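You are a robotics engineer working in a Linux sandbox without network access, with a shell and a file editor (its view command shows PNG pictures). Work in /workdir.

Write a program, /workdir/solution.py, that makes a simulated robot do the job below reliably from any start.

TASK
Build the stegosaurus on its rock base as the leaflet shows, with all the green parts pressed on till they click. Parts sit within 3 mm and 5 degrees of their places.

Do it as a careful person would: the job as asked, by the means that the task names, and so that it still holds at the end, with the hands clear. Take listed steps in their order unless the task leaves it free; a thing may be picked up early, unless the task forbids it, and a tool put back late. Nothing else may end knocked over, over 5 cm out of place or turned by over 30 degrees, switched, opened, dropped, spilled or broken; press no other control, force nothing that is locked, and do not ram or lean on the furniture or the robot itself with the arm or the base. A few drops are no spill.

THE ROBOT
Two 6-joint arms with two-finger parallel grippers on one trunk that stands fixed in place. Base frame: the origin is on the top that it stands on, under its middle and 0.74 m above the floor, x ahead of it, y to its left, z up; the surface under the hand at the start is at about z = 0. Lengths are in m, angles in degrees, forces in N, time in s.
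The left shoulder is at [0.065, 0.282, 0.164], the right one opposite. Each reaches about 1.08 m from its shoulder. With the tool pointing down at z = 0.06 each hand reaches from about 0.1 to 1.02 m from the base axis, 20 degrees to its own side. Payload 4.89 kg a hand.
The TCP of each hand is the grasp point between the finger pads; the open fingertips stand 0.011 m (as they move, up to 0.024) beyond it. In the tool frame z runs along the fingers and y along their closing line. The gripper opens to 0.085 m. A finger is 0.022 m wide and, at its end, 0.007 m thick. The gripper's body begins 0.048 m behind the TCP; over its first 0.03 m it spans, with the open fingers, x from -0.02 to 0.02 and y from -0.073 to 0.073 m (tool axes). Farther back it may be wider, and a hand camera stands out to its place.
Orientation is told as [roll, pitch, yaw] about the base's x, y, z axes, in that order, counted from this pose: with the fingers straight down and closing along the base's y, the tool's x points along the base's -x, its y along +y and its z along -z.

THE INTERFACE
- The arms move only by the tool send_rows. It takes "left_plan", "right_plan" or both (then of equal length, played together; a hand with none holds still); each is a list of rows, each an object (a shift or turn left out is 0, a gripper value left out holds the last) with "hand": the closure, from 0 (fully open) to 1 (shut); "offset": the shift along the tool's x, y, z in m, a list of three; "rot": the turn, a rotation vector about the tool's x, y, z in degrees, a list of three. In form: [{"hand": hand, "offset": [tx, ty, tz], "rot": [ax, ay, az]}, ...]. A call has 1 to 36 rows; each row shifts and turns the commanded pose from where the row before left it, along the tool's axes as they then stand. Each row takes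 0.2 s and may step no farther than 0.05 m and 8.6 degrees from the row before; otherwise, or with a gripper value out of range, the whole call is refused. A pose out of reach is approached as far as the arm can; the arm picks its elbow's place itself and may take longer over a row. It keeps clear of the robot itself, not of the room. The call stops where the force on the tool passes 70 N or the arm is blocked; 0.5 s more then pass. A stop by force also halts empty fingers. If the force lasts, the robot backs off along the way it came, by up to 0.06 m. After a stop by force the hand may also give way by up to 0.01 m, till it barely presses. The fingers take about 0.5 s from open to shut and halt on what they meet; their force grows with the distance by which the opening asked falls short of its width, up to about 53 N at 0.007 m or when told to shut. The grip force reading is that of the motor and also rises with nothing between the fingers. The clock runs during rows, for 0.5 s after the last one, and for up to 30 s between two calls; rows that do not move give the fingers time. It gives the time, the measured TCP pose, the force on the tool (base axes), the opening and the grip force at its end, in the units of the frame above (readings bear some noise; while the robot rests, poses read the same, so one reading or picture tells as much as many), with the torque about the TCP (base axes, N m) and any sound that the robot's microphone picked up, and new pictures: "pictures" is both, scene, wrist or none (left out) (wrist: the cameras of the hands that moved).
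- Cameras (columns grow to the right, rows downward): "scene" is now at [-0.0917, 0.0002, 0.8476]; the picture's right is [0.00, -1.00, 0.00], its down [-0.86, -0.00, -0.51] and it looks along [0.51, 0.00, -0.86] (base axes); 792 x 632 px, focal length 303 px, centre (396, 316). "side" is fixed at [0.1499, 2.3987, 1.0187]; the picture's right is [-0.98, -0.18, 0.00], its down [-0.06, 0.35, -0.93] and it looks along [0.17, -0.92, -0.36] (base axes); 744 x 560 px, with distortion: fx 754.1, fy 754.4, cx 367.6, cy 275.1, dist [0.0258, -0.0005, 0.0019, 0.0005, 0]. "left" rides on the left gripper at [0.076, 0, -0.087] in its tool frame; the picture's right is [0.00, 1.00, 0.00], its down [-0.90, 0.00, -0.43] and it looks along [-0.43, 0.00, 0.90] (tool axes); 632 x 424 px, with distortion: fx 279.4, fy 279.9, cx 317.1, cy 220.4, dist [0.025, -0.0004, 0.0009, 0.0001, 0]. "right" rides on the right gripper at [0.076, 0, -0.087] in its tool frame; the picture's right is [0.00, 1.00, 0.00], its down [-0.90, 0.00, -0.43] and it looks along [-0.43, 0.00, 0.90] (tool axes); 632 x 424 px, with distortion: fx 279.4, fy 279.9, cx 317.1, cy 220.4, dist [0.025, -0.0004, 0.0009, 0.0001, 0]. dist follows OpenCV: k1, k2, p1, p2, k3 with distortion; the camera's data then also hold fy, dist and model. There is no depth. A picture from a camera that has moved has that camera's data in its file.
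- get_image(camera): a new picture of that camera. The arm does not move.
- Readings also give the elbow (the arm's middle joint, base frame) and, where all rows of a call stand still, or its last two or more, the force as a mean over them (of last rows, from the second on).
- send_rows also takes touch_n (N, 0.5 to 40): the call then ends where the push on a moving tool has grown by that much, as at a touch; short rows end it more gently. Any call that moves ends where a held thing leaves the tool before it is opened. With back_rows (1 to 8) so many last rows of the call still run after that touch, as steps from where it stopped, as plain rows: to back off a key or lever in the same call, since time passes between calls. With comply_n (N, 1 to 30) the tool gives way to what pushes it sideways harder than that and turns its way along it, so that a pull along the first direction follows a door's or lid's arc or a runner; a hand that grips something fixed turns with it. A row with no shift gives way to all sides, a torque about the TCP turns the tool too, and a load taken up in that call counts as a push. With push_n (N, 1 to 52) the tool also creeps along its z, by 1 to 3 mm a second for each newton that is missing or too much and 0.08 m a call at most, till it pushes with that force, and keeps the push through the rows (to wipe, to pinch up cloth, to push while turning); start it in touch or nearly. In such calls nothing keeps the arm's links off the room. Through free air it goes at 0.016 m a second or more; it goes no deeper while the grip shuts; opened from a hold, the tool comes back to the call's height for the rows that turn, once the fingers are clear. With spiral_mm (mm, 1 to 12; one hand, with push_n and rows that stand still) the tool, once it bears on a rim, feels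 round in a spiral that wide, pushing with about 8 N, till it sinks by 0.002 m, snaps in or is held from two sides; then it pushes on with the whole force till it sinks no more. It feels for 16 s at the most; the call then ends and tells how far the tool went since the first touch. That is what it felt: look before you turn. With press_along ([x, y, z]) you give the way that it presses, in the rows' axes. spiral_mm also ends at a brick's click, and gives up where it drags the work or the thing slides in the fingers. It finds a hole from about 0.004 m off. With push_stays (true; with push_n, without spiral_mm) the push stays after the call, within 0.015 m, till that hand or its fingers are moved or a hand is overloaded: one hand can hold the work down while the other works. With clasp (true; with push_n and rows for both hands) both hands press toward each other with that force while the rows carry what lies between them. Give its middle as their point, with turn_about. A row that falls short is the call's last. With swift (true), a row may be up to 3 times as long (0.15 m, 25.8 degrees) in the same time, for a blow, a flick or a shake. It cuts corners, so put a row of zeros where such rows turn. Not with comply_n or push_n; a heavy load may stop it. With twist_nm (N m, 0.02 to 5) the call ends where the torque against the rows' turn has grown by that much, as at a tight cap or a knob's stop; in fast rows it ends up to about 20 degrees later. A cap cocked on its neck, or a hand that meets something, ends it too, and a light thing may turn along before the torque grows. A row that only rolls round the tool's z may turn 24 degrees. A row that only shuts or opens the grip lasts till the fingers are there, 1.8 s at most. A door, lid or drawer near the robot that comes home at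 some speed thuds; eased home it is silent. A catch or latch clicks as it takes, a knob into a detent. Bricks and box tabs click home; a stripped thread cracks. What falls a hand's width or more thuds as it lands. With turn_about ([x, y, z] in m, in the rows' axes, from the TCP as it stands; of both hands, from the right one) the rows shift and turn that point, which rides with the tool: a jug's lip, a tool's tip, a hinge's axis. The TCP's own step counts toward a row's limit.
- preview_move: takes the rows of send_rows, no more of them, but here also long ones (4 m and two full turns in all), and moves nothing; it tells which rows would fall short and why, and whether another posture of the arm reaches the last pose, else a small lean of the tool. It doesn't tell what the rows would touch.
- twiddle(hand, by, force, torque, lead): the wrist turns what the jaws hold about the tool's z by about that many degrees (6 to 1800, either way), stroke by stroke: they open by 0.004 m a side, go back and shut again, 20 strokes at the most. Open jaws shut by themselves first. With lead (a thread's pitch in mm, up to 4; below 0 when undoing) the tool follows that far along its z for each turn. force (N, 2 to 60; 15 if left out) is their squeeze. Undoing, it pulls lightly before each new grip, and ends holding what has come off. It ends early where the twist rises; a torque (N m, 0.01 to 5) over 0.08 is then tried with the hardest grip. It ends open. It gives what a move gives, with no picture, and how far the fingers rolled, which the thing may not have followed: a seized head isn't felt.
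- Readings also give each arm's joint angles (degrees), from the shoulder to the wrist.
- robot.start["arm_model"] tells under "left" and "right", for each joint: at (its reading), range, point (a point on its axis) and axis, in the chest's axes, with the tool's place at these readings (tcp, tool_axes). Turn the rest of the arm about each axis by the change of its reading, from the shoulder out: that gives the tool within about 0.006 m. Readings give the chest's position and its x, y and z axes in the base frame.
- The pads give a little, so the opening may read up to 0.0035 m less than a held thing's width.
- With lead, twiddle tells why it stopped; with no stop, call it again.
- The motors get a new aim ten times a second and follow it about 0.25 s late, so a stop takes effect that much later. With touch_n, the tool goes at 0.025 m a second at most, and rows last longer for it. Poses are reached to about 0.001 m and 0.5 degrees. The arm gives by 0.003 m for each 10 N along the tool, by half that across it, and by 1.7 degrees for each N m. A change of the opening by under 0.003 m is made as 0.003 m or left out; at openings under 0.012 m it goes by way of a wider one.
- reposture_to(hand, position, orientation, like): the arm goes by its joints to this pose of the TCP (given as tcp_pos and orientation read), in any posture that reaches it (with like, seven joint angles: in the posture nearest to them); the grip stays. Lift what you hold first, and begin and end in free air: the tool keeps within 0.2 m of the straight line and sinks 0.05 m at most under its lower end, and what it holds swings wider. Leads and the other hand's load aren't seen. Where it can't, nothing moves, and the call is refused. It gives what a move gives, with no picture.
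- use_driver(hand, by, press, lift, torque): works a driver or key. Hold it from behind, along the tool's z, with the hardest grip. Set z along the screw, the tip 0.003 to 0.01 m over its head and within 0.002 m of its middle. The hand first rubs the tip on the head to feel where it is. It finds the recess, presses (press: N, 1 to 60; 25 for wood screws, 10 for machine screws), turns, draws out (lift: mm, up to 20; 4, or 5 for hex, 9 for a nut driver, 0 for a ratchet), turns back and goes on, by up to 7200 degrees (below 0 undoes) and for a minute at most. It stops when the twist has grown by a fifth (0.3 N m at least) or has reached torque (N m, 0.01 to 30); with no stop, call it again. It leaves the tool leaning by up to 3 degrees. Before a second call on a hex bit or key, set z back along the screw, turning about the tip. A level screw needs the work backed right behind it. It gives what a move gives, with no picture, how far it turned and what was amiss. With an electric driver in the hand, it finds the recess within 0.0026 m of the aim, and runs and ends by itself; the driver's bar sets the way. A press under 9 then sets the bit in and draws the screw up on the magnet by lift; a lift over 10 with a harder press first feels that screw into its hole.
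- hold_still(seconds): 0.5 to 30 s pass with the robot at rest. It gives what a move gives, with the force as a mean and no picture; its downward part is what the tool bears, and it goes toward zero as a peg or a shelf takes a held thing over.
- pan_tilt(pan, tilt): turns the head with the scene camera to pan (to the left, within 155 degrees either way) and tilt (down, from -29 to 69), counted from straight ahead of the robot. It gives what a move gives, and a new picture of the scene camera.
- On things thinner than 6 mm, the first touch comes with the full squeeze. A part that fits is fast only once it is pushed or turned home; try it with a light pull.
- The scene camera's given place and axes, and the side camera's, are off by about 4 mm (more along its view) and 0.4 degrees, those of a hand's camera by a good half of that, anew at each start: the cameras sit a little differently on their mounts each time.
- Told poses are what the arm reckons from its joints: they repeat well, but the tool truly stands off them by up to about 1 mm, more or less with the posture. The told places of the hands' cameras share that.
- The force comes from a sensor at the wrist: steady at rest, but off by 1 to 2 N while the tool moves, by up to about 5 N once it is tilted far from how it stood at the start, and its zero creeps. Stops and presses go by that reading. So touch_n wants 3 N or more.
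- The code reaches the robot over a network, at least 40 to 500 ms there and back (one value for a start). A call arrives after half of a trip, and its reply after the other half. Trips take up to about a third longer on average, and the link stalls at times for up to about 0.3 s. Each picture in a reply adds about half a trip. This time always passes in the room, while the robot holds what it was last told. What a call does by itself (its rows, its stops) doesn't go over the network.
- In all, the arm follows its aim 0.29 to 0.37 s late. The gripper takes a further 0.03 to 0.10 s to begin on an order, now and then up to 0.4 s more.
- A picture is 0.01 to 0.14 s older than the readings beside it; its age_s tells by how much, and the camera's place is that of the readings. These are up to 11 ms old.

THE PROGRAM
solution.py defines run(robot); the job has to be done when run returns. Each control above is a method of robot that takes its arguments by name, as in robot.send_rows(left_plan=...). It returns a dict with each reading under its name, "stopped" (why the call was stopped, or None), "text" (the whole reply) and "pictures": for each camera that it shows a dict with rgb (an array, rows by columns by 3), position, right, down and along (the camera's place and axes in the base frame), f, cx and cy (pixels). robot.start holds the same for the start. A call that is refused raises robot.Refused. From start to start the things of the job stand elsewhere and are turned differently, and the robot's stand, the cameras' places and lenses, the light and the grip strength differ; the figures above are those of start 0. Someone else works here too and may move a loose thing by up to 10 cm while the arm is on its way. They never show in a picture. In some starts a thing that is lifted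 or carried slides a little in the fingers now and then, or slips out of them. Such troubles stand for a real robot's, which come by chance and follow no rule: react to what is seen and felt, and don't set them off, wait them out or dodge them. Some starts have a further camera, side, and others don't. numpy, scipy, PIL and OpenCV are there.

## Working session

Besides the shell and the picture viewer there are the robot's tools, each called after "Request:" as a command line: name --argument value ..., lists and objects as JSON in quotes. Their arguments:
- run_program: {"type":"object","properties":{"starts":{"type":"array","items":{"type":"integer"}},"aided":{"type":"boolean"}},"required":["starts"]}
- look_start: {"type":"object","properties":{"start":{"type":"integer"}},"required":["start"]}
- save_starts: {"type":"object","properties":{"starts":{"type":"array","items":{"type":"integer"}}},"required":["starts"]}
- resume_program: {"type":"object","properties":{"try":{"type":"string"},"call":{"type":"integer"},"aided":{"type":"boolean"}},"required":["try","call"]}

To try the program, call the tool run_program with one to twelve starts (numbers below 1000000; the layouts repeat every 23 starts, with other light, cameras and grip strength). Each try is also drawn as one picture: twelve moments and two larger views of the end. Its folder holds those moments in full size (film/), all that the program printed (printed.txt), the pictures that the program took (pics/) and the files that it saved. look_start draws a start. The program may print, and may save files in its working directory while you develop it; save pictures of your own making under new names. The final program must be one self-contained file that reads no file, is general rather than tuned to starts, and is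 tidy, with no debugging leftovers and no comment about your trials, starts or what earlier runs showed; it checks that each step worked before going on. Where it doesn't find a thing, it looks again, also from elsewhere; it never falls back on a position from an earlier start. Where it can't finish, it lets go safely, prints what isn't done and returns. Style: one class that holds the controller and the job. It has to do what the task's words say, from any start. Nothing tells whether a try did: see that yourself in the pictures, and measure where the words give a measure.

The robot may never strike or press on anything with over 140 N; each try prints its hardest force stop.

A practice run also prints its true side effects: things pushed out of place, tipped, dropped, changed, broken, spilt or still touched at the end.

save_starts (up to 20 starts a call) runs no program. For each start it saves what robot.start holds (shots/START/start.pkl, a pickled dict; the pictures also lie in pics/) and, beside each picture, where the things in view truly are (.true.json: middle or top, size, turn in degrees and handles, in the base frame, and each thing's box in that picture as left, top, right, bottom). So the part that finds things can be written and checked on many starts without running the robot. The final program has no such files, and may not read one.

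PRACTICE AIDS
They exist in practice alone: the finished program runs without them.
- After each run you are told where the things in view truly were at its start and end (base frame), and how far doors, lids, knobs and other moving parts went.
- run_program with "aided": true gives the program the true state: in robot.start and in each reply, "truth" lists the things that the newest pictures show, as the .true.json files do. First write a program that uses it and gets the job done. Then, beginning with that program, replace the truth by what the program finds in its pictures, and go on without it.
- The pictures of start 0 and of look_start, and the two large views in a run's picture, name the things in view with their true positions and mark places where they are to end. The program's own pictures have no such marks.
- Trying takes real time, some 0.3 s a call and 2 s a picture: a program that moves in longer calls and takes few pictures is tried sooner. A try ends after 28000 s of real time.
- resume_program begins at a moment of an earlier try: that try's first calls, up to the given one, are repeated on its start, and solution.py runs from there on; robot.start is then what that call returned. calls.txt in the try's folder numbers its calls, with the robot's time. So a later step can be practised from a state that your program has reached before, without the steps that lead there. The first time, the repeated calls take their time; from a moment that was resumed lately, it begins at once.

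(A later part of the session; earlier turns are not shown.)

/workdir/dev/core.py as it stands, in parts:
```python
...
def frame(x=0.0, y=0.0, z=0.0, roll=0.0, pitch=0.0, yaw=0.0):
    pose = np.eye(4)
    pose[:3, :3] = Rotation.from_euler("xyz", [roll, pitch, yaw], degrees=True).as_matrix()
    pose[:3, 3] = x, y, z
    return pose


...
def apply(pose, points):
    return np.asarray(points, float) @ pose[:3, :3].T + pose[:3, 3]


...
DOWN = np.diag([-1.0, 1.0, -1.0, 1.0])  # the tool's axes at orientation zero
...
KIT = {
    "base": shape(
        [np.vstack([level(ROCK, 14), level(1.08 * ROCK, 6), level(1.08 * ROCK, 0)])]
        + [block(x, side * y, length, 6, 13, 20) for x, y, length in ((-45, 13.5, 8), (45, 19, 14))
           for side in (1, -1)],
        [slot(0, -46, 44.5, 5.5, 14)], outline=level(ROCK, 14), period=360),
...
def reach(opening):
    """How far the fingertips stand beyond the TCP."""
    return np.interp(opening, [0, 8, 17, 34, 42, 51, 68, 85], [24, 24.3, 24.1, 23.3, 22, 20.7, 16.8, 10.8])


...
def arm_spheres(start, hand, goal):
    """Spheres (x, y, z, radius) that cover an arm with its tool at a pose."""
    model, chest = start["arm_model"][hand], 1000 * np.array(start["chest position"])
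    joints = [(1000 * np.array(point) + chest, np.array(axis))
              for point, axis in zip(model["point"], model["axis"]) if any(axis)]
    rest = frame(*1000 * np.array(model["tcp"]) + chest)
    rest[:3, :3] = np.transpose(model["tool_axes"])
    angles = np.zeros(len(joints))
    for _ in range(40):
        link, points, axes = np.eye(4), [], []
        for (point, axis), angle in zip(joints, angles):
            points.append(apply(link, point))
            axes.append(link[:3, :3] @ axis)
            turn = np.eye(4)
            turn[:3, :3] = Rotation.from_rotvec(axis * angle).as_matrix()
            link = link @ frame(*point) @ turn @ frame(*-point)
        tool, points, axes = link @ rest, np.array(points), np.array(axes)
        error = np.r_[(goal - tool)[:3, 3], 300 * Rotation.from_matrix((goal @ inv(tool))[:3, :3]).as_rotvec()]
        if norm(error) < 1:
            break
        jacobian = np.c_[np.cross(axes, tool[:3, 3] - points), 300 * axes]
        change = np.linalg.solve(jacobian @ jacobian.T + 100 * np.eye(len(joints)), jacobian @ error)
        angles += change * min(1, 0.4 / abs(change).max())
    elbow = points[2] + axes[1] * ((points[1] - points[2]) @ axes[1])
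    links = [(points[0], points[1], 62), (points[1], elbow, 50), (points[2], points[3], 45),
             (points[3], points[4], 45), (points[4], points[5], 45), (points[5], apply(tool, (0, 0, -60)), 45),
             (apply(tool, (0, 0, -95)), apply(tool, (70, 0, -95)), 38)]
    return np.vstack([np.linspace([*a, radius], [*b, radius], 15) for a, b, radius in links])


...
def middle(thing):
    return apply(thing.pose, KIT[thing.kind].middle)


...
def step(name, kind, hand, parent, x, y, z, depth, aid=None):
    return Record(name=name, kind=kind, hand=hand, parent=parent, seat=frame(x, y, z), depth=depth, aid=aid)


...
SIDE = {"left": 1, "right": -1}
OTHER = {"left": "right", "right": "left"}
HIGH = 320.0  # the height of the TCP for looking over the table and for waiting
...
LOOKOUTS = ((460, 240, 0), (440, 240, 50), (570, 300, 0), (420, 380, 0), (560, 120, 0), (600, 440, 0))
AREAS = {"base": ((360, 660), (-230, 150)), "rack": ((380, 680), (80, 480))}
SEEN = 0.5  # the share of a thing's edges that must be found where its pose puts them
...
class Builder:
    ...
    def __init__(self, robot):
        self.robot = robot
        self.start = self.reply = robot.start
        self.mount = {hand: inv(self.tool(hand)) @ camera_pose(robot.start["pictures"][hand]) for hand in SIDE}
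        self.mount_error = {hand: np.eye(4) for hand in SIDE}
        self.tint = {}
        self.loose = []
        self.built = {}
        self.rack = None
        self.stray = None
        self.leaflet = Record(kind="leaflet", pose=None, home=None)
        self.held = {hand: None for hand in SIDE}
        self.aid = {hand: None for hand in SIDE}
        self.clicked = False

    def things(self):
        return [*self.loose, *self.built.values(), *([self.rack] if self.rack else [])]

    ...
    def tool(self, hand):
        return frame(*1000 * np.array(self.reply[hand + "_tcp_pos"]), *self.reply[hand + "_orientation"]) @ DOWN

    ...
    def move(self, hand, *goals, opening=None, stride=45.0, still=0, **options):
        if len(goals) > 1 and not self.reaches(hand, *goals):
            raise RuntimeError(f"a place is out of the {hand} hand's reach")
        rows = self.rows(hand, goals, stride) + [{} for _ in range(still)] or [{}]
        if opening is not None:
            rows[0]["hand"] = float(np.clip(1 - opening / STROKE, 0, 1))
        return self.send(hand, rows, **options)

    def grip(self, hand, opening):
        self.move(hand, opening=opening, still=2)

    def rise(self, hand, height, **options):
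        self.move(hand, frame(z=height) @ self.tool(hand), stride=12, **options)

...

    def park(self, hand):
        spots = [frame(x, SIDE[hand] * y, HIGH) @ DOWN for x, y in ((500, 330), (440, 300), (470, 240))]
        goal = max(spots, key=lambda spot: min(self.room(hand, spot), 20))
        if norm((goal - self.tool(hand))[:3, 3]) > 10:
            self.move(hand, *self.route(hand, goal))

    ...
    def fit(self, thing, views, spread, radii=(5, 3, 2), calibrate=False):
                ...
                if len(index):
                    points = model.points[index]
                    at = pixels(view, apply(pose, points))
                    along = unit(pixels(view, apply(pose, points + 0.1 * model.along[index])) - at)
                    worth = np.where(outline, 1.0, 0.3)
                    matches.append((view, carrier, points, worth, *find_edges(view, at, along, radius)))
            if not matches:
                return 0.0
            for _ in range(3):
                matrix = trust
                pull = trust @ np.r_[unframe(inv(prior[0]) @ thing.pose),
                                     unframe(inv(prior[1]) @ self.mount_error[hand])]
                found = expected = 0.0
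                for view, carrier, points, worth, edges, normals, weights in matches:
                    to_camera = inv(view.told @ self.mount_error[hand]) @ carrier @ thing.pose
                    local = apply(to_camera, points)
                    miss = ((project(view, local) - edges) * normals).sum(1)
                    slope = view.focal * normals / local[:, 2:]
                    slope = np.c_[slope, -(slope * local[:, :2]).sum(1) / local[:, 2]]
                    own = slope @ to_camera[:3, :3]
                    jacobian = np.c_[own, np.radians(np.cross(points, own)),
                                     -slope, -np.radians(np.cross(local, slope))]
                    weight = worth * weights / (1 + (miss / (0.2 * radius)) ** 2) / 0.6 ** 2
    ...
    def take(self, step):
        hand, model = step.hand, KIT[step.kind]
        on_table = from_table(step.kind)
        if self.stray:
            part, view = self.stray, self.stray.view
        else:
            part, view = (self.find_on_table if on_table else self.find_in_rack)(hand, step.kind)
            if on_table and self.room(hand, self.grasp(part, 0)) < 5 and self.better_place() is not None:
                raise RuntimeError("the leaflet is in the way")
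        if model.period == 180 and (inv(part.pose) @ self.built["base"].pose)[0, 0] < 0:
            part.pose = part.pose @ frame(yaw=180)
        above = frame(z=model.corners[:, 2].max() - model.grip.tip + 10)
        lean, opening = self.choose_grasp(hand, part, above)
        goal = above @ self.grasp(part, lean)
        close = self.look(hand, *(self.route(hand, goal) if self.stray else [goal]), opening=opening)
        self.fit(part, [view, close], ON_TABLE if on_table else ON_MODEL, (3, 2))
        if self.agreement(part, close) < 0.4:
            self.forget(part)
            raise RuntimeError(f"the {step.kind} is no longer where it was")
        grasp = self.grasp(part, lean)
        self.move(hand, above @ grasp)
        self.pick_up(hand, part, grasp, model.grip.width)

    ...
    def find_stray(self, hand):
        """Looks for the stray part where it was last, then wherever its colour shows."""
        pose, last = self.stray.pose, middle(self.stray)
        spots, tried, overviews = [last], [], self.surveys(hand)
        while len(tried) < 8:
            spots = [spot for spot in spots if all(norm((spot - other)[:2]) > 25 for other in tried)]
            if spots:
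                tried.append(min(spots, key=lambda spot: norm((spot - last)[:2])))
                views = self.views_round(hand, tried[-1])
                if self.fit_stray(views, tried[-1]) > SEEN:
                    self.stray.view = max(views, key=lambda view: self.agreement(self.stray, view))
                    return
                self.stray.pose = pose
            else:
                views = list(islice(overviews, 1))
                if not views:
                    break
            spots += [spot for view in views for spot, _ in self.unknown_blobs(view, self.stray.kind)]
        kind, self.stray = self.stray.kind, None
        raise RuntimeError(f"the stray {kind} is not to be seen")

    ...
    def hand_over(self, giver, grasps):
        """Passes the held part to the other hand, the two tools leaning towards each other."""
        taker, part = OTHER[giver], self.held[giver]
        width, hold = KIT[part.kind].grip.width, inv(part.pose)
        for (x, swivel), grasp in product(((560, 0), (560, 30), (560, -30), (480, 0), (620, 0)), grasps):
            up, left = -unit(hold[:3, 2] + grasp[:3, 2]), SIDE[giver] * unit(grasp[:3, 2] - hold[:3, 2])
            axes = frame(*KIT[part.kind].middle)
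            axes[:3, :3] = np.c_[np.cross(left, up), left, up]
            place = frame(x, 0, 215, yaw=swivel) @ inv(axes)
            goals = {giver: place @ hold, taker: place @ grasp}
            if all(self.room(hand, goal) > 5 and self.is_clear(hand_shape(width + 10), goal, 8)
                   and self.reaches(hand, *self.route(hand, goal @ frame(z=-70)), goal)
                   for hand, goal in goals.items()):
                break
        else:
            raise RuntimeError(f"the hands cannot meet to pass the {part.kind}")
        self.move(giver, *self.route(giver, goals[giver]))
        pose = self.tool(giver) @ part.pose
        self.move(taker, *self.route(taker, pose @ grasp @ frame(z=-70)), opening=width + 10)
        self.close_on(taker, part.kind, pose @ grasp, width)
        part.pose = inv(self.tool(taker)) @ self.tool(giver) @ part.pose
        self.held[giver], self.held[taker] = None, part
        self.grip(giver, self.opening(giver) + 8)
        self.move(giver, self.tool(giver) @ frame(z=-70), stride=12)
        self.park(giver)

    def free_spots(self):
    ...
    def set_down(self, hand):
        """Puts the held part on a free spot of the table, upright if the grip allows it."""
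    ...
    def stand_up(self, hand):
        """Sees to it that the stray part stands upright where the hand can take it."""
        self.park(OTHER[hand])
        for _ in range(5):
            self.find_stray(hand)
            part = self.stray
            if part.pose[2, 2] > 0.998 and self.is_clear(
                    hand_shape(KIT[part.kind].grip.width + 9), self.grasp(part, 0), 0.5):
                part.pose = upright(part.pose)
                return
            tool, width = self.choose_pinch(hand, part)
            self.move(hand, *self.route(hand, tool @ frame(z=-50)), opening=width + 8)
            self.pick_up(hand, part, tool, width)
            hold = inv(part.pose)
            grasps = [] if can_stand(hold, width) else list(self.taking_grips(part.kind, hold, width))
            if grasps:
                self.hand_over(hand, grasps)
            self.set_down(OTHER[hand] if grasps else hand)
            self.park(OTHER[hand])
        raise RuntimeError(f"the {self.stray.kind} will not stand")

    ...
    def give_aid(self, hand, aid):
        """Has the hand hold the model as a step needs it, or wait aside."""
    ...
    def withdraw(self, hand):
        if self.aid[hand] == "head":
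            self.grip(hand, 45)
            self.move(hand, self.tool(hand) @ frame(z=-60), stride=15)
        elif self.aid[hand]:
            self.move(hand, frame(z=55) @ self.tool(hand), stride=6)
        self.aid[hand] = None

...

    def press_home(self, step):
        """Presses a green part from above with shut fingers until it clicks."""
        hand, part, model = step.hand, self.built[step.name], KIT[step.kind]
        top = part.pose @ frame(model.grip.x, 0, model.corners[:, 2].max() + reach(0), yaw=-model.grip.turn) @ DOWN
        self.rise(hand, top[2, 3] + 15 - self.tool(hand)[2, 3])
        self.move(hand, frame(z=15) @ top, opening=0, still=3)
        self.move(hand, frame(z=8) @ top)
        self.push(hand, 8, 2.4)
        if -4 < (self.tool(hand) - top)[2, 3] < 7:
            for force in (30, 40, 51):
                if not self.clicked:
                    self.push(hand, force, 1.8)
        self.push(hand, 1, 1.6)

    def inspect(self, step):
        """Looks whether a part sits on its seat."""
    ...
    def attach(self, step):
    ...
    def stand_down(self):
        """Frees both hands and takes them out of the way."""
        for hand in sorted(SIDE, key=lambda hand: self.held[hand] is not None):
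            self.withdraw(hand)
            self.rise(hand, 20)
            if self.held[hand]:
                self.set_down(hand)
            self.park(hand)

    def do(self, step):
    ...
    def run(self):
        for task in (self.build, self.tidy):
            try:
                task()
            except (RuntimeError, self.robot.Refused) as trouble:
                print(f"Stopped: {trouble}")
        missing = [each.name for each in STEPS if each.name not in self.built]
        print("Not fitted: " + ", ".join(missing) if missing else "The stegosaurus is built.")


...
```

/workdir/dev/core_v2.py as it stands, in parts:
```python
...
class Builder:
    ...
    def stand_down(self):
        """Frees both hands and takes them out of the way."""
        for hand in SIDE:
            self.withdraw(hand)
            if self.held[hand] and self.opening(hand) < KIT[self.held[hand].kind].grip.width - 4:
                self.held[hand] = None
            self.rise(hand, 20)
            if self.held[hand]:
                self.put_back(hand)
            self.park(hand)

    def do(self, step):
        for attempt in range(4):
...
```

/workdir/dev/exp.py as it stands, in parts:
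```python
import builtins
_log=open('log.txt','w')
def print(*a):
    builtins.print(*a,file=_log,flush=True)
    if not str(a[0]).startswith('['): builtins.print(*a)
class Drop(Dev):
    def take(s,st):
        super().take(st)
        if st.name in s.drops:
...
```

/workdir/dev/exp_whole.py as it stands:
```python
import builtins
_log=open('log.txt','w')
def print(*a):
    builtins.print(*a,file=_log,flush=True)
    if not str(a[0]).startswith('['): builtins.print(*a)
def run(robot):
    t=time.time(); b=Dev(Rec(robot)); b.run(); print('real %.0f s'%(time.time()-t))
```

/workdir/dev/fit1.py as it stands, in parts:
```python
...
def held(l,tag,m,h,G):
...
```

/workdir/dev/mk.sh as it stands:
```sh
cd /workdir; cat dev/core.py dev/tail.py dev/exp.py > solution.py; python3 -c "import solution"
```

```bash
cd /workdir; python3 - <<'E'
s=open('dev/core.py').read()
def rep(a,b,n=1):
    global s
    assert s.count(a)==n,(a,s.count(a)); s=s.replace(a,b)
rep('''             (points[3], points[4], 45), (points[4], points[5], 45), (points[5], apply(tool, (0, 0, -60)), 45),''',
    '''             (points[3], points[4], 62), (points[4], points[5], 55), (points[5], apply(tool, (0, 0, -60)), 45),''')
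rep('''    def park(self, hand):
        spots = [frame(x, SIDE[hand] * y, HIGH) @ DOWN for x, y in ((500, 330), (440, 300), (470, 240))]
''','''    def park(self, hand, wide=False):
        """Has the hand wait at its own side; wide, so that the other one may cross the middle."""
        spots = [frame(x, SIDE[hand] * y, HIGH) @ DOWN for x, y in WAITING if wide or y < 400]
''')
rep('''AREAS = {''','''WAITING = ((400, 470), (490, 470), (500, 330), (440, 300), (470, 240))
AREAS = {''')
rep('''        self.move(giver, self.tool(giver) @ frame(z=-70), stride=12)
        self.park(giver)
''','''        self.move(giver, self.tool(giver) @ frame(z=-70), stride=12)
        self.park(giver, wide=True)
''')
rep('''        """Sees to it that the stray part stands upright where the hand can take it."""
        self.park(OTHER[hand])
        for _ in range(5):
            self.find_stray(hand)
''','''        """Sees to it that the stray part stands upright where the hand can take it."""
        for _ in range(5):
            self.park(OTHER[hand], wide=True)
            self.find_stray(hand)
''')
rep('''            self.set_down(OTHER[hand] if grasps else hand)
            self.park(OTHER[hand])
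''','''            self.set_down(OTHER[hand] if grasps else hand)
''')
rep('while len(tried) < 8:','while len(tried) < 14:')
rep('''        for hand in sorted(SIDE, key=lambda hand: self.held[hand] is not None):
            self.withdraw(hand)
            self.rise(hand, 20)
            if self.held[hand]:
                self.set_down(hand)
            self.park(hand)
''','''        for hand in SIDE:
            self.withdraw(hand)
        for hand in sorted(SIDE, key=lambda hand: -SIDE[hand] * self.tool(hand)[1, 3]):
            self.rise(hand, 20)
            self.park(hand, wide=True)
        for hand in SIDE:
            if self.held[hand]:
                self.set_down(hand)
                self.park(hand, wide=True)
''')
rep('''                if self.stray:
                    self.stand_up(step.hand)
                self.withdraw(step.hand)
                self.give_aid(OTHER[step.hand], step.aid)
                self.take(step)
                return self.attach(step)
''','''                if self.stray:
                    self.stand_up(step.hand)
                    self.take(step)
                self.withdraw(step.hand)
                self.give_aid(OTHER[step.hand], step.aid)
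                if not self.held[step.hand]:
                    self.take(step)
                return self.attach(step)
''')
rep('''    def press_home(self, step):
        """Presses a green part from above with shut fingers until it clicks."""
        hand, part, model = step.hand, self.built[step.name], KIT[step.kind]
        top = part.pose @ frame(model.grip.x, 0, model.corners[:, 2].max() + reach(0), yaw=-model.grip.turn) @ DOWN
''','''    def press_home(self, step, shift):
        """Presses a green part from above with shut fingers until it clicks."""
        hand, part, model = step.hand, self.built[step.name], KIT[step.kind]
        height = model.corners[:, 2].max() + reach(0)
        top = part.pose @ frame(model.grip.x + shift, 0, height, yaw=-model.grip.turn) @ DOWN
''')
rep('''        for _ in range(3):
            if green and not self.clicked:
                self.press_home(step)
            if self.inspect(step) and (self.clicked or not green):
                return
        raise RuntimeError(f"the {step.name} is not fast on its seat")
''','''        for shift in (0, 4, -4):
            if green and not self.clicked:
                self.press_home(step, shift)
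            seated = self.inspect(step)
            if seated and (self.clicked or not green):
                return
        if not seated:
            raise RuntimeError(f"the {step.name} is not on its seat")
        self.silent.append(step.name)
''')
rep('''        self.clicked = False

    def things''','''        self.clicked = False
        self.silent = []

    def things''')
rep('''        print("Not fitted: " + ", ".join(missing) if missing else "The stegosaurus is built.")
''','''        for fault, names in (("Not fitted", missing), ("Not heard to click", self.silent)):
            if names:
                print(f"{fault}: {', '.join(names)}")
        if not missing + self.silent:
            print("The stegosaurus is built.")
''')
open('dev/core.py','w').write(s)
E
cp dev/exp_whole.py dev/exp.py; sh dev/mk.sh; rm -f log.txt; awk 'length>120' dev/core.py; cp dev/core.py dev/core_v3.py
```

```text
(no output)
```

Request:
run_program --starts '[19,15,21,9,3,4,6,22]'

```text
start 19: the program ran to its end; ended at 1063 s after 789 calls; force stops 0; side effects: none; picture: runs/028_start19/film.png
truly, at the start (base frame, m): rock base middle [0.505, -0.043, 0.011], turned 58.0 degrees; model belly middle [0.536, -0.351, 0.016], turned 84.0 degrees; red back plate middle [0.593, 0.312, 0.03], turned 108.0 degrees; orange back plate middle [0.567, 0.199, 0.026], turned 108.0 degrees; orange back plate middle [0.52, 0.341, 0.026], turned 108.0 degrees; yellow back plate middle [0.608, 0.265, 0.023], turned 108.0 degrees; pink back plate middle [0.536, 0.293, 0.02], turned 108.0 degrees; yellow back plate middle [0.551, 0.246, 0.023], turned 108.0 degrees; pink back plate middle [0.577, 0.36, 0.02], turned 108.0 degrees; tail spike middle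 [0.504, 0.388, 0.024], turned 108.0 degrees; tail spike middle [0.561, 0.407, 0.024], turned 108.0 degrees; title plaque middle [0.624, 0.218, 0.018], turned 108.0 degrees; thin leg middle [0.659, -0.178, 0.022], turned 102.0 degrees; thin leg middle [0.642, -0.289, 0.022], turned 69.0 degrees; thick leg middle [0.65, -0.338, 0.022], turned 109.0 degrees; thick leg middle [0.534, -0.491, 0.022], turned 90.0 degrees
truly, at the end (base frame, m): rock base middle [0.502, -0.047, 0.011], turned 60.0 degrees; model belly middle [0.499, -0.048, 0.066], turned 60.0 degrees; red back plate middle [0.499, -0.048, 0.125], turned 60.0 degrees; orange back plate middle [0.48, -0.08, 0.118], turned 60.0 degrees; orange back plate middle [0.518, -0.015, 0.118], turned 60.0 degrees; yellow back plate middle [0.458, -0.119, 0.105], turned 60.0 degrees; pink back plate middle [0.444, -0.144, 0.099], turned 60.0 degrees; yellow back plate middle [0.543, 0.028, 0.106], turned 60.0 degrees; pink back plate middle [0.558, 0.054, 0.101], turned 60.0 degrees; tail spike middle [0.574, 0.079, 0.101], turned 60.0 degrees; tail spike middle [0.587, 0.104, 0.099], turned 60.0 degrees; title plaque middle [0.54, -0.07, 0.019], turned -120.0 degrees; thin leg middle [0.489, -0.093, 0.036], turned 59.0 degrees; thin leg middle [0.466, -0.079, 0.036], turned 60.0 degrees; thick leg middle [0.539, -0.018, 0.036], turned 60.0 degrees; thick leg middle [0.506, 0.001, 0.036], turned 60.0 degrees
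plaque, attempt 1: the plaque slipped out of the fingers
plaque, attempt 2: the hands cannot meet to pass the plaque
The stegosaurus is built.
real 1817 s

start 15: the program ran to its end; ended at 890 s after 492 calls; force stops 0; side effects: none; picture: runs/028_start15/film.png
truly, at the start (base frame, m): rock base middle [0.51, -0.015, 0.011], turned 64.0 degrees; model belly middle [0.539, -0.364, 0.016], turned 92.0 degrees; red back plate middle [0.595, 0.287, 0.03], turned 68.0 degrees; orange back plate middle [0.502, 0.217, 0.026], turned 68.0 degrees; orange back plate middle [0.559, 0.356, 0.026], turned 68.0 degrees; yellow back plate middle [0.576, 0.241, 0.023], turned 68.0 degrees; pink back plate middle [0.54, 0.31, 0.02], turned 68.0 degrees; yellow back plate middle [0.521, 0.264, 0.023], turned 68.0 degrees; pink back plate middle [0.614, 0.333, 0.02], turned 68.0 degrees; tail spike middle [0.578, 0.402, 0.024], turned 68.0 degrees; tail spike middle [0.634, 0.379, 0.024], turned 68.0 degrees; title plaque middle [0.557, 0.194, 0.018], turned 68.0 degrees; thin leg middle [0.588, -0.196, 0.022], turned 80.0 degrees; thin leg middle [0.474, -0.401, 0.022], turned 104.0 degrees; thick leg middle [0.511, -0.199, 0.022], turned 57.0 degrees; thick leg middle [0.64, -0.43, 0.022], turned 104.0 degrees
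truly, at the end (base frame, m): rock base middle [0.511, -0.015, 0.011], turned 63.0 degrees; model belly middle [0.509, -0.015, 0.066], turned 64.0 degrees; red back plate middle [0.509, -0.014, 0.125], turned 63.0 degrees; orange back plate middle [0.492, -0.049, 0.118], turned 63.0 degrees; orange back plate middle [0.526, 0.019, 0.118], turned 63.0 degrees; yellow back plate middle [0.472, -0.089, 0.105], turned 64.0 degrees; pink back plate middle [0.46, -0.114, 0.099], turned 64.0 degrees; yellow back plate middle [0.548, 0.063, 0.106], turned 63.0 degrees; pink back plate middle [0.561, 0.09, 0.101], turned 63.0 degrees; tail spike middle [0.574, 0.117, 0.101], turned 63.0 degrees; tail spike middle [0.587, 0.142, 0.099], turned 63.0 degrees; title plaque middle [0.55, -0.036, 0.019], turned 63.0 degrees; thin leg middle [0.501, -0.061, 0.036], turned 64.0 degrees; thin leg middle [0.477, -0.049, 0.036], turned 63.0 degrees; thick leg middle [0.512, 0.034, 0.036], turned 64.0 degrees; thick leg middle [0.546, 0.017, 0.036], turned 63.0 degrees
The stegosaurus is built.
real 1511 s

start 21: the program ran to its end; ended at 955 s after 477 calls; force stops 0; side effects: none; picture: runs/028_start21/film.png
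truly, at the start (base frame, m): rock base middle [0.465, -0.049, 0.011], turned 114.0 degrees; model belly middle [0.518, -0.373, 0.016], turned 93.0 degrees; red back plate middle [0.561, 0.282, 0.03], turned 92.0 degrees; orange back plate middle [0.504, 0.18, 0.026], turned 92.0 degrees; orange back plate middle [0.5, 0.33, 0.026], turned 92.0 degrees; yellow back plate middle [0.563, 0.232, 0.023], turned 92.0 degrees; pink back plate middle [0.501, 0.28, 0.02], turned 92.0 degrees; yellow back plate middle [0.503, 0.23, 0.023], turned 92.0 degrees; pink back plate middle [0.56, 0.331, 0.02], turned 92.0 degrees; tail spike middle [0.498, 0.38, 0.024], turned 92.0 degrees; tail spike middle [0.558, 0.381, 0.024], turned 92.0 degrees; title plaque middle [0.564, 0.182, 0.018], turned 92.0 degrees; thin leg middle [0.643, -0.182, 0.022], turned 60.0 degrees; thin leg middle [0.658, -0.399, 0.022], turned 101.0 degrees; thick leg middle [0.582, -0.3, 0.022], turned 74.0 degrees; thick leg middle [0.58, -0.446, 0.022], turned 100.0 degrees
truly, at the end (base frame, m): rock base middle [0.466, -0.047, 0.011], turned 115.0 degrees; model belly middle [0.465, -0.049, 0.066], turned 115.0 degrees; red back plate middle [0.465, -0.05, 0.125], turned 115.0 degrees; orange back plate middle [0.481, -0.084, 0.118], turned 115.0 degrees; orange back plate middle [0.449, -0.015, 0.118], turned 115.0 degrees; yellow back plate middle [0.5, -0.124, 0.105], turned 115.0 degrees; pink back plate middle [0.415, 0.057, 0.101], turned 115.0 degrees; yellow back plate middle [0.428, 0.03, 0.106], turned 115.0 degrees; pink back plate middle [0.512, -0.15, 0.099], turned 115.0 degrees; tail spike middle [0.402, 0.084, 0.101], turned 114.0 degrees; tail spike middle [0.39, 0.109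, 0.099], turned 115.0 degrees; title plaque middle [0.506, -0.03, 0.019], turned 116.0 degrees; thin leg middle [0.496, -0.084, 0.036], turned 115.0 degrees; thin leg middle [0.471, -0.095, 0.036], turned 115.0 degrees; thick leg middle [0.463, 0.0, 0.036], turned 115.0 degrees; thick leg middle [0.428, -0.016, 0.036], turned 115.0 degrees
Stopped: the leaflet is out of reach
The stegosaurus is built.
real 1585 s

start 9: the program ran to its end; ended at 1030 s after 553 calls; force stops 0; side effects: none; picture: runs/028_start9/film.png
truly, at the start (base frame, m): rock base middle [0.457, -0.016, 0.011], turned 67.0 degrees; model belly middle [0.526, -0.268, 0.016], turned 75.0 degrees; red back plate middle [0.595, 0.262, 0.03], turned 78.0 degrees; orange back plate middle [0.516, 0.176, 0.026], turned 78.0 degrees; orange back plate middle [0.546, 0.323, 0.026], turned 78.0 degrees; yellow back plate middle [0.585, 0.213, 0.023], turned 78.0 degrees; pink back plate middle [0.536, 0.274, 0.02], turned 78.0 degrees; yellow back plate middle [0.526, 0.225, 0.023], turned 78.0 degrees; pink back plate middle [0.605, 0.311, 0.02], turned 78.0 degrees; tail spike middle [0.556, 0.372, 0.024], turned 78.0 degrees; tail spike middle [0.615, 0.36, 0.024], turned 78.0 degrees; title plaque middle [0.575, 0.164, 0.018], turned 78.0 degrees; thin leg middle [0.639, -0.276, 0.022], turned 62.0 degrees; thin leg middle [0.64, -0.326, 0.022], turned 88.0 degrees; thick leg middle [0.61, -0.203, 0.022], turned 96.0 degrees; thick leg middle [0.478, -0.477, 0.022], turned 120.0 degrees
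truly, at the end (base frame, m): rock base middle [0.461, -0.031, 0.011], turned 71.0 degrees; model belly middle [0.459, -0.031, 0.066], turned 71.0 degrees; red back plate middle [0.459, -0.032, 0.125], turned 71.0 degrees; orange back plate middle [0.471, 0.005, 0.118], turned 71.0 degrees; orange back plate middle [0.446, -0.068, 0.118], turned 71.0 degrees; yellow back plate middle [0.431, -0.11, 0.105], turned 71.0 degrees; pink back plate middle [0.422, -0.136, 0.099], turned 71.0 degrees; yellow back plate middle [0.487, 0.05, 0.106], turned 71.0 degrees; pink back plate middle [0.497, 0.079, 0.101], turned 71.0 degrees; tail spike middle [0.506, 0.107, 0.101], turned 71.0 degrees; tail spike middle [0.516, 0.134, 0.099], turned 71.0 degrees; title plaque middle [0.503, -0.046, 0.019], turned 71.0 degrees; thin leg middle [0.432, -0.069, 0.036], turned 71.0 degrees; thin leg middle [0.457, -0.078, 0.036], turned 71.0 degrees; thick leg middle [0.492, 0.005, 0.036], turned 71.0 degrees; thick leg middle [0.456, 0.017, 0.036], turned 71.0 degrees
head, attempt 1: the neck is not to be seen on the model
hind orange plate, attempt 1: the fingers did not get hold of the orange plate
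hind orange plate, attempt 2: the back is not to be seen on the model
The stegosaurus is built.
real 1927 s

start 3: the program ran to its end; ended at 1640 s after 877 calls; force stops 0; side effects: none; picture: runs/028_start3/film.png
truly, at the start (base frame, m): rock base middle [0.531, -0.068, 0.011], turned 97.0 degrees; model belly middle [0.527, -0.331, 0.016], turned 91.0 degrees; red back plate middle [0.557, 0.2, 0.03], turned 77.0 degrees; orange back plate middle [0.476, 0.117, 0.026], turned 77.0 degrees; orange back plate middle [0.51, 0.263, 0.026], turned 77.0 degrees; yellow back plate middle [0.546, 0.152, 0.023], turned 77.0 degrees; pink back plate middle [0.499, 0.214, 0.02], turned 77.0 degrees; yellow back plate middle [0.487, 0.165, 0.023], turned 77.0 degrees; pink back plate middle [0.569, 0.249, 0.02], turned 77.0 degrees; tail spike middle [0.522, 0.311, 0.024], turned 77.0 degrees; tail spike middle [0.58, 0.298, 0.024], turned 77.0 degrees; title plaque middle [0.534, 0.103, 0.018], turned 77.0 degrees; thin leg middle [0.656, -0.209, 0.022], turned 75.0 degrees; thin leg middle [0.641, -0.274, 0.022], turned 68.0 degrees; thick leg middle [0.591, -0.299, 0.022], turned 95.0 degrees; thick leg middle [0.53, -0.469, 0.022], turned 91.0 degrees
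truly, at the end (base frame, m): rock base middle [0.541, -0.071, 0.011], turned 95.0 degrees; model belly middle [0.54, -0.072, 0.066], turned 95.0 degrees; red back plate middle [0.557, 0.2, 0.03], turned 77.0 degrees; orange back plate middle [0.476, 0.117, 0.026], turned 77.0 degrees; orange back plate middle [0.51, 0.263, 0.026], turned 77.0 degrees; yellow back plate middle [0.546, 0.152, 0.023], turned 77.0 degrees; pink back plate middle [0.499, 0.214, 0.02], turned 77.0 degrees; yellow back plate middle [0.488, 0.165, 0.023], turned 77.0 degrees; pink back plate middle [0.569, 0.249, 0.02], turned 77.0 degrees; tail spike middle [0.522, 0.311, 0.024], turned 77.0 degrees; tail spike middle [0.58, 0.298, 0.024], turned 77.0 degrees; title plaque middle [0.585, -0.068, 0.019], turned 95.0 degrees; thin leg middle [0.53, -0.118, 0.036], turned 95.0 degrees; thin leg middle [0.557, -0.115, 0.036], turned 95.0 degrees; thick leg middle [0.554, -0.025, 0.036], turned 95.0 degrees; thick leg middle [0.516, -0.029, 0.036], turned 95.0 degrees
head, attempt 1: the head is not on its seat
head, attempt 2: the head is not on its seat
head, attempt 3: the head is not on its seat
head, attempt 4: the head is not on its seat
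head, attempt 5: the head is not on its seat
head, attempt 6: the head is not on its seat
head, attempt 7: the head is not on its seat
Stopped: the head could not be fitted
Not fitted: head, front orange plate, red plate, hind orange plate, pink neck plate, yellow neck plate, yellow tail plate, pink tail plate, inner spike, outer spike
real 2467 s

start 4: the program ran to its end; ended at 893 s after 490 calls; force stops 0; side effects: none; picture: runs/028_start4/film.png
truly, at the start (base frame, m): rock base middle [0.53, -0.067, 0.011], turned 117.0 degrees; model belly middle [0.544, -0.368, 0.016], turned 94.0 degrees; red back plate middle [0.595, 0.31, 0.03], turned 95.0 degrees; orange back plate middle [0.544, 0.205, 0.026], turned 95.0 degrees; orange back plate middle [0.531, 0.355, 0.026], turned 95.0 degrees; yellow back plate middle [0.6, 0.26, 0.023], turned 95.0 degrees; pink back plate middle [0.535, 0.305, 0.02], turned 95.0 degrees; yellow back plate middle [0.54, 0.255, 0.023], turned 95.0 degrees; pink back plate middle [0.591, 0.36, 0.02], turned 95.0 degrees; tail spike middle [0.526, 0.404, 0.024], turned 95.0 degrees; tail spike middle [0.586, 0.41, 0.024], turned 95.0 degrees; title plaque middle [0.604, 0.211, 0.018], turned 95.0 degrees; thin leg middle [0.515, -0.252, 0.022], turned 93.0 degrees; thin leg middle [0.481, -0.335, 0.022], turned 79.0 degrees; thick leg middle [0.645, -0.241, 0.022], turned 64.0 degrees; thick leg middle [0.653, -0.362, 0.022], turned 82.0 degrees
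truly, at the end (base frame, m): rock base middle [0.53, -0.07, 0.011], turned 117.0 degrees; model belly middle [0.529, -0.072, 0.066], turned 117.0 degrees; red back plate middle [0.529, -0.072, 0.125], turned 117.0 degrees; orange back plate middle [0.546, -0.106, 0.118], turned 117.0 degrees; orange back plate middle [0.512, -0.038, 0.118], turned 117.0 degrees; yellow back plate middle [0.49, 0.005, 0.106], turned 117.0 degrees; pink back plate middle [0.476, 0.033, 0.101], turned 117.0 degrees; yellow back plate middle [0.567, -0.146, 0.105], turned 118.0 degrees; pink back plate middle [0.58, -0.171, 0.099], turned 117.0 degrees; tail spike middle [0.463, 0.059, 0.101], turned 117.0 degrees; tail spike middle [0.45, 0.084, 0.099], turned 117.0 degrees; title plaque middle [0.57, -0.051, 0.019], turned 117.0 degrees; thin leg middle [0.561, -0.105, 0.036], turned 117.0 degrees; thin leg middle [0.537, -0.118, 0.036], turned 117.0 degrees; thick leg middle [0.525, -0.023, 0.036], turned 116.0 degrees; thick leg middle [0.492, -0.04, 0.036], turned 117.0 degrees
The stegosaurus is built.
real 1539 s

start 6: the program ran to its end; ended at 1044 s after 531 calls; force stops 0; side effects: none; picture: runs/028_start6/film.png
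truly, at the start (base frame, m): rock base middle [0.496, -0.001, 0.011], turned 81.0 degrees; model belly middle [0.524, -0.355, 0.016], turned 101.0 degrees; red back plate middle [0.613, 0.279, 0.03], turned 86.0 degrees; orange back plate middle [0.546, 0.184, 0.026], turned 86.0 degrees; orange back plate middle [0.557, 0.333, 0.026], turned 86.0 degrees; yellow back plate middle [0.609, 0.229, 0.023], turned 86.0 degrees; pink back plate middle [0.553, 0.283, 0.02], turned 86.0 degrees; yellow back plate middle [0.549, 0.234, 0.023], turned 86.0 degrees; pink back plate middle [0.617, 0.329, 0.02], turned 86.0 degrees; tail spike middle [0.56, 0.383, 0.024], turned 86.0 degrees; tail spike middle [0.62, 0.379, 0.024], turned 86.0 degrees; title plaque middle [0.606, 0.179, 0.018], turned 86.0 degrees; thin leg middle [0.535, -0.181, 0.022], turned 79.0 degrees; thin leg middle [0.598, -0.426, 0.022], turned 99.0 degrees; thick leg middle [0.635, -0.31, 0.022], turned 119.0 degrees; thick leg middle [0.645, -0.452, 0.022], turned 53.0 degrees
truly, at the end (base frame, m): rock base middle [0.495, -0.001, 0.011], turned 83.0 degrees; model belly middle [0.492, -0.002, 0.066], turned 83.0 degrees; red back plate middle [0.493, -0.002, 0.125], turned 83.0 degrees; orange back plate middle [0.546, 0.184, 0.026], turned 86.0 degrees; orange back plate middle [0.488, -0.039, 0.118], turned 84.0 degrees; yellow back plate middle [0.61, 0.229, 0.023], turned 86.0 degrees; pink back plate middle [0.553, 0.283, 0.02], turned 86.0 degrees; yellow back plate middle [0.55, 0.233, 0.023], turned 86.0 degrees; pink back plate middle [0.617, 0.329, 0.02], turned 86.0 degrees; tail spike middle [0.56, 0.383, 0.024], turned 86.0 degrees; tail spike middle [0.62, 0.379, 0.024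], turned 86.0 degrees; title plaque middle [0.539, -0.008, 0.019], turned 83.0 degrees; thin leg middle [0.501, -0.048, 0.036], turned 83.0 degrees; thin leg middle [0.474, -0.045, 0.036], turned 83.0 degrees; thick leg middle [0.479, 0.045, 0.036], turned 83.0 degrees; thick leg middle [0.517, 0.04, 0.036], turned 83.0 degrees
front orange plate, attempt 1: the fingers did not get hold of the orange plate
hind orange plate, attempt 1: the fingers did not get hold of the orange plate
hind orange plate, attempt 2: the fingers did not get hold of the orange plate
hind orange plate, attempt 3: the fingers did not get hold of the orange plate
hind orange plate, attempt 4: the fingers did not get hold of the orange plate
hind orange plate, attempt 5: the fingers did not get hold of the orange plate
hind orange plate, attempt 6: the fingers did not get hold of the orange plate
hind orange plate, attempt 7: the fingers did not get hold of the orange plate
Stopped: the hind orange plate could not be fitted
Not fitted: hind orange plate, pink neck plate, yellow neck plate, yellow tail plate, pink tail plate, inner spike, outer spike
real 1395 s

start 22: the program ran to its end; ended at 897 s after 483 calls; force stops 0; side effects: none; picture: runs/028_start22/film.png
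truly, at the start (base frame, m): rock base middle [0.452, -0.021, 0.011], turned 108.0 degrees; model belly middle [0.516, -0.27, 0.016], turned 97.0 degrees; red back plate middle [0.6, 0.323, 0.03], turned 108.0 degrees; orange back plate middle [0.574, 0.209, 0.026], turned 108.0 degrees; orange back plate middle [0.527, 0.352, 0.026], turned 108.0 degrees; yellow back plate middle [0.615, 0.275, 0.023], turned 108.0 degrees; pink back plate middle [0.543, 0.304, 0.02], turned 108.0 degrees; yellow back plate middle [0.558, 0.257, 0.023], turned 108.0 degrees; pink back plate middle [0.584, 0.37, 0.02], turned 108.0 degrees; tail spike middle [0.511, 0.399, 0.024], turned 108.0 degrees; tail spike middle [0.568, 0.418, 0.024], turned 108.0 degrees; title plaque middle [0.631, 0.228, 0.018], turned 108.0 degrees; thin leg middle [0.634, -0.245, 0.022], turned 103.0 degrees; thin leg middle [0.641, -0.359, 0.022], turned 57.0 degrees; thick leg middle [0.587, -0.303, 0.022], turned 99.0 degrees; thick leg middle [0.541, -0.443, 0.022], turned 78.0 degrees
truly, at the end (base frame, m): rock base middle [0.451, -0.023, 0.011], turned 108.0 degrees; model belly middle [0.449, -0.025, 0.066], turned 108.0 degrees; red back plate middle [0.45, -0.024, 0.125], turned 108.0 degrees; orange back plate middle [0.461, -0.061, 0.118], turned 109.0 degrees; orange back plate middle [0.437, 0.012, 0.118], turned 108.0 degrees; yellow back plate middle [0.422, 0.058, 0.106], turned 108.0 degrees; pink back plate middle [0.413, 0.087, 0.101], turned 108.0 degrees; yellow back plate middle [0.475, -0.104, 0.105], turned 108.0 degrees; pink back plate middle [0.483, -0.13, 0.099], turned 108.0 degrees; tail spike middle [0.395, 0.142, 0.099], turned 107.0 degrees; tail spike middle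 [0.403, 0.115, 0.101], turned 108.0 degrees; title plaque middle [0.493, -0.01, 0.019], turned 108.0 degrees; thin leg middle [0.476, -0.063, 0.036], turned 108.0 degrees; thin leg middle [0.45, -0.071, 0.036], turned 108.0 degrees; thick leg middle [0.417, 0.013, 0.036], turned 108.0 degrees; thick leg middle [0.453, 0.024, 0.036], turned 108.0 degrees
Stopped: the leaflet is out of reach
The stegosaurus is built.
real 1573 s
```

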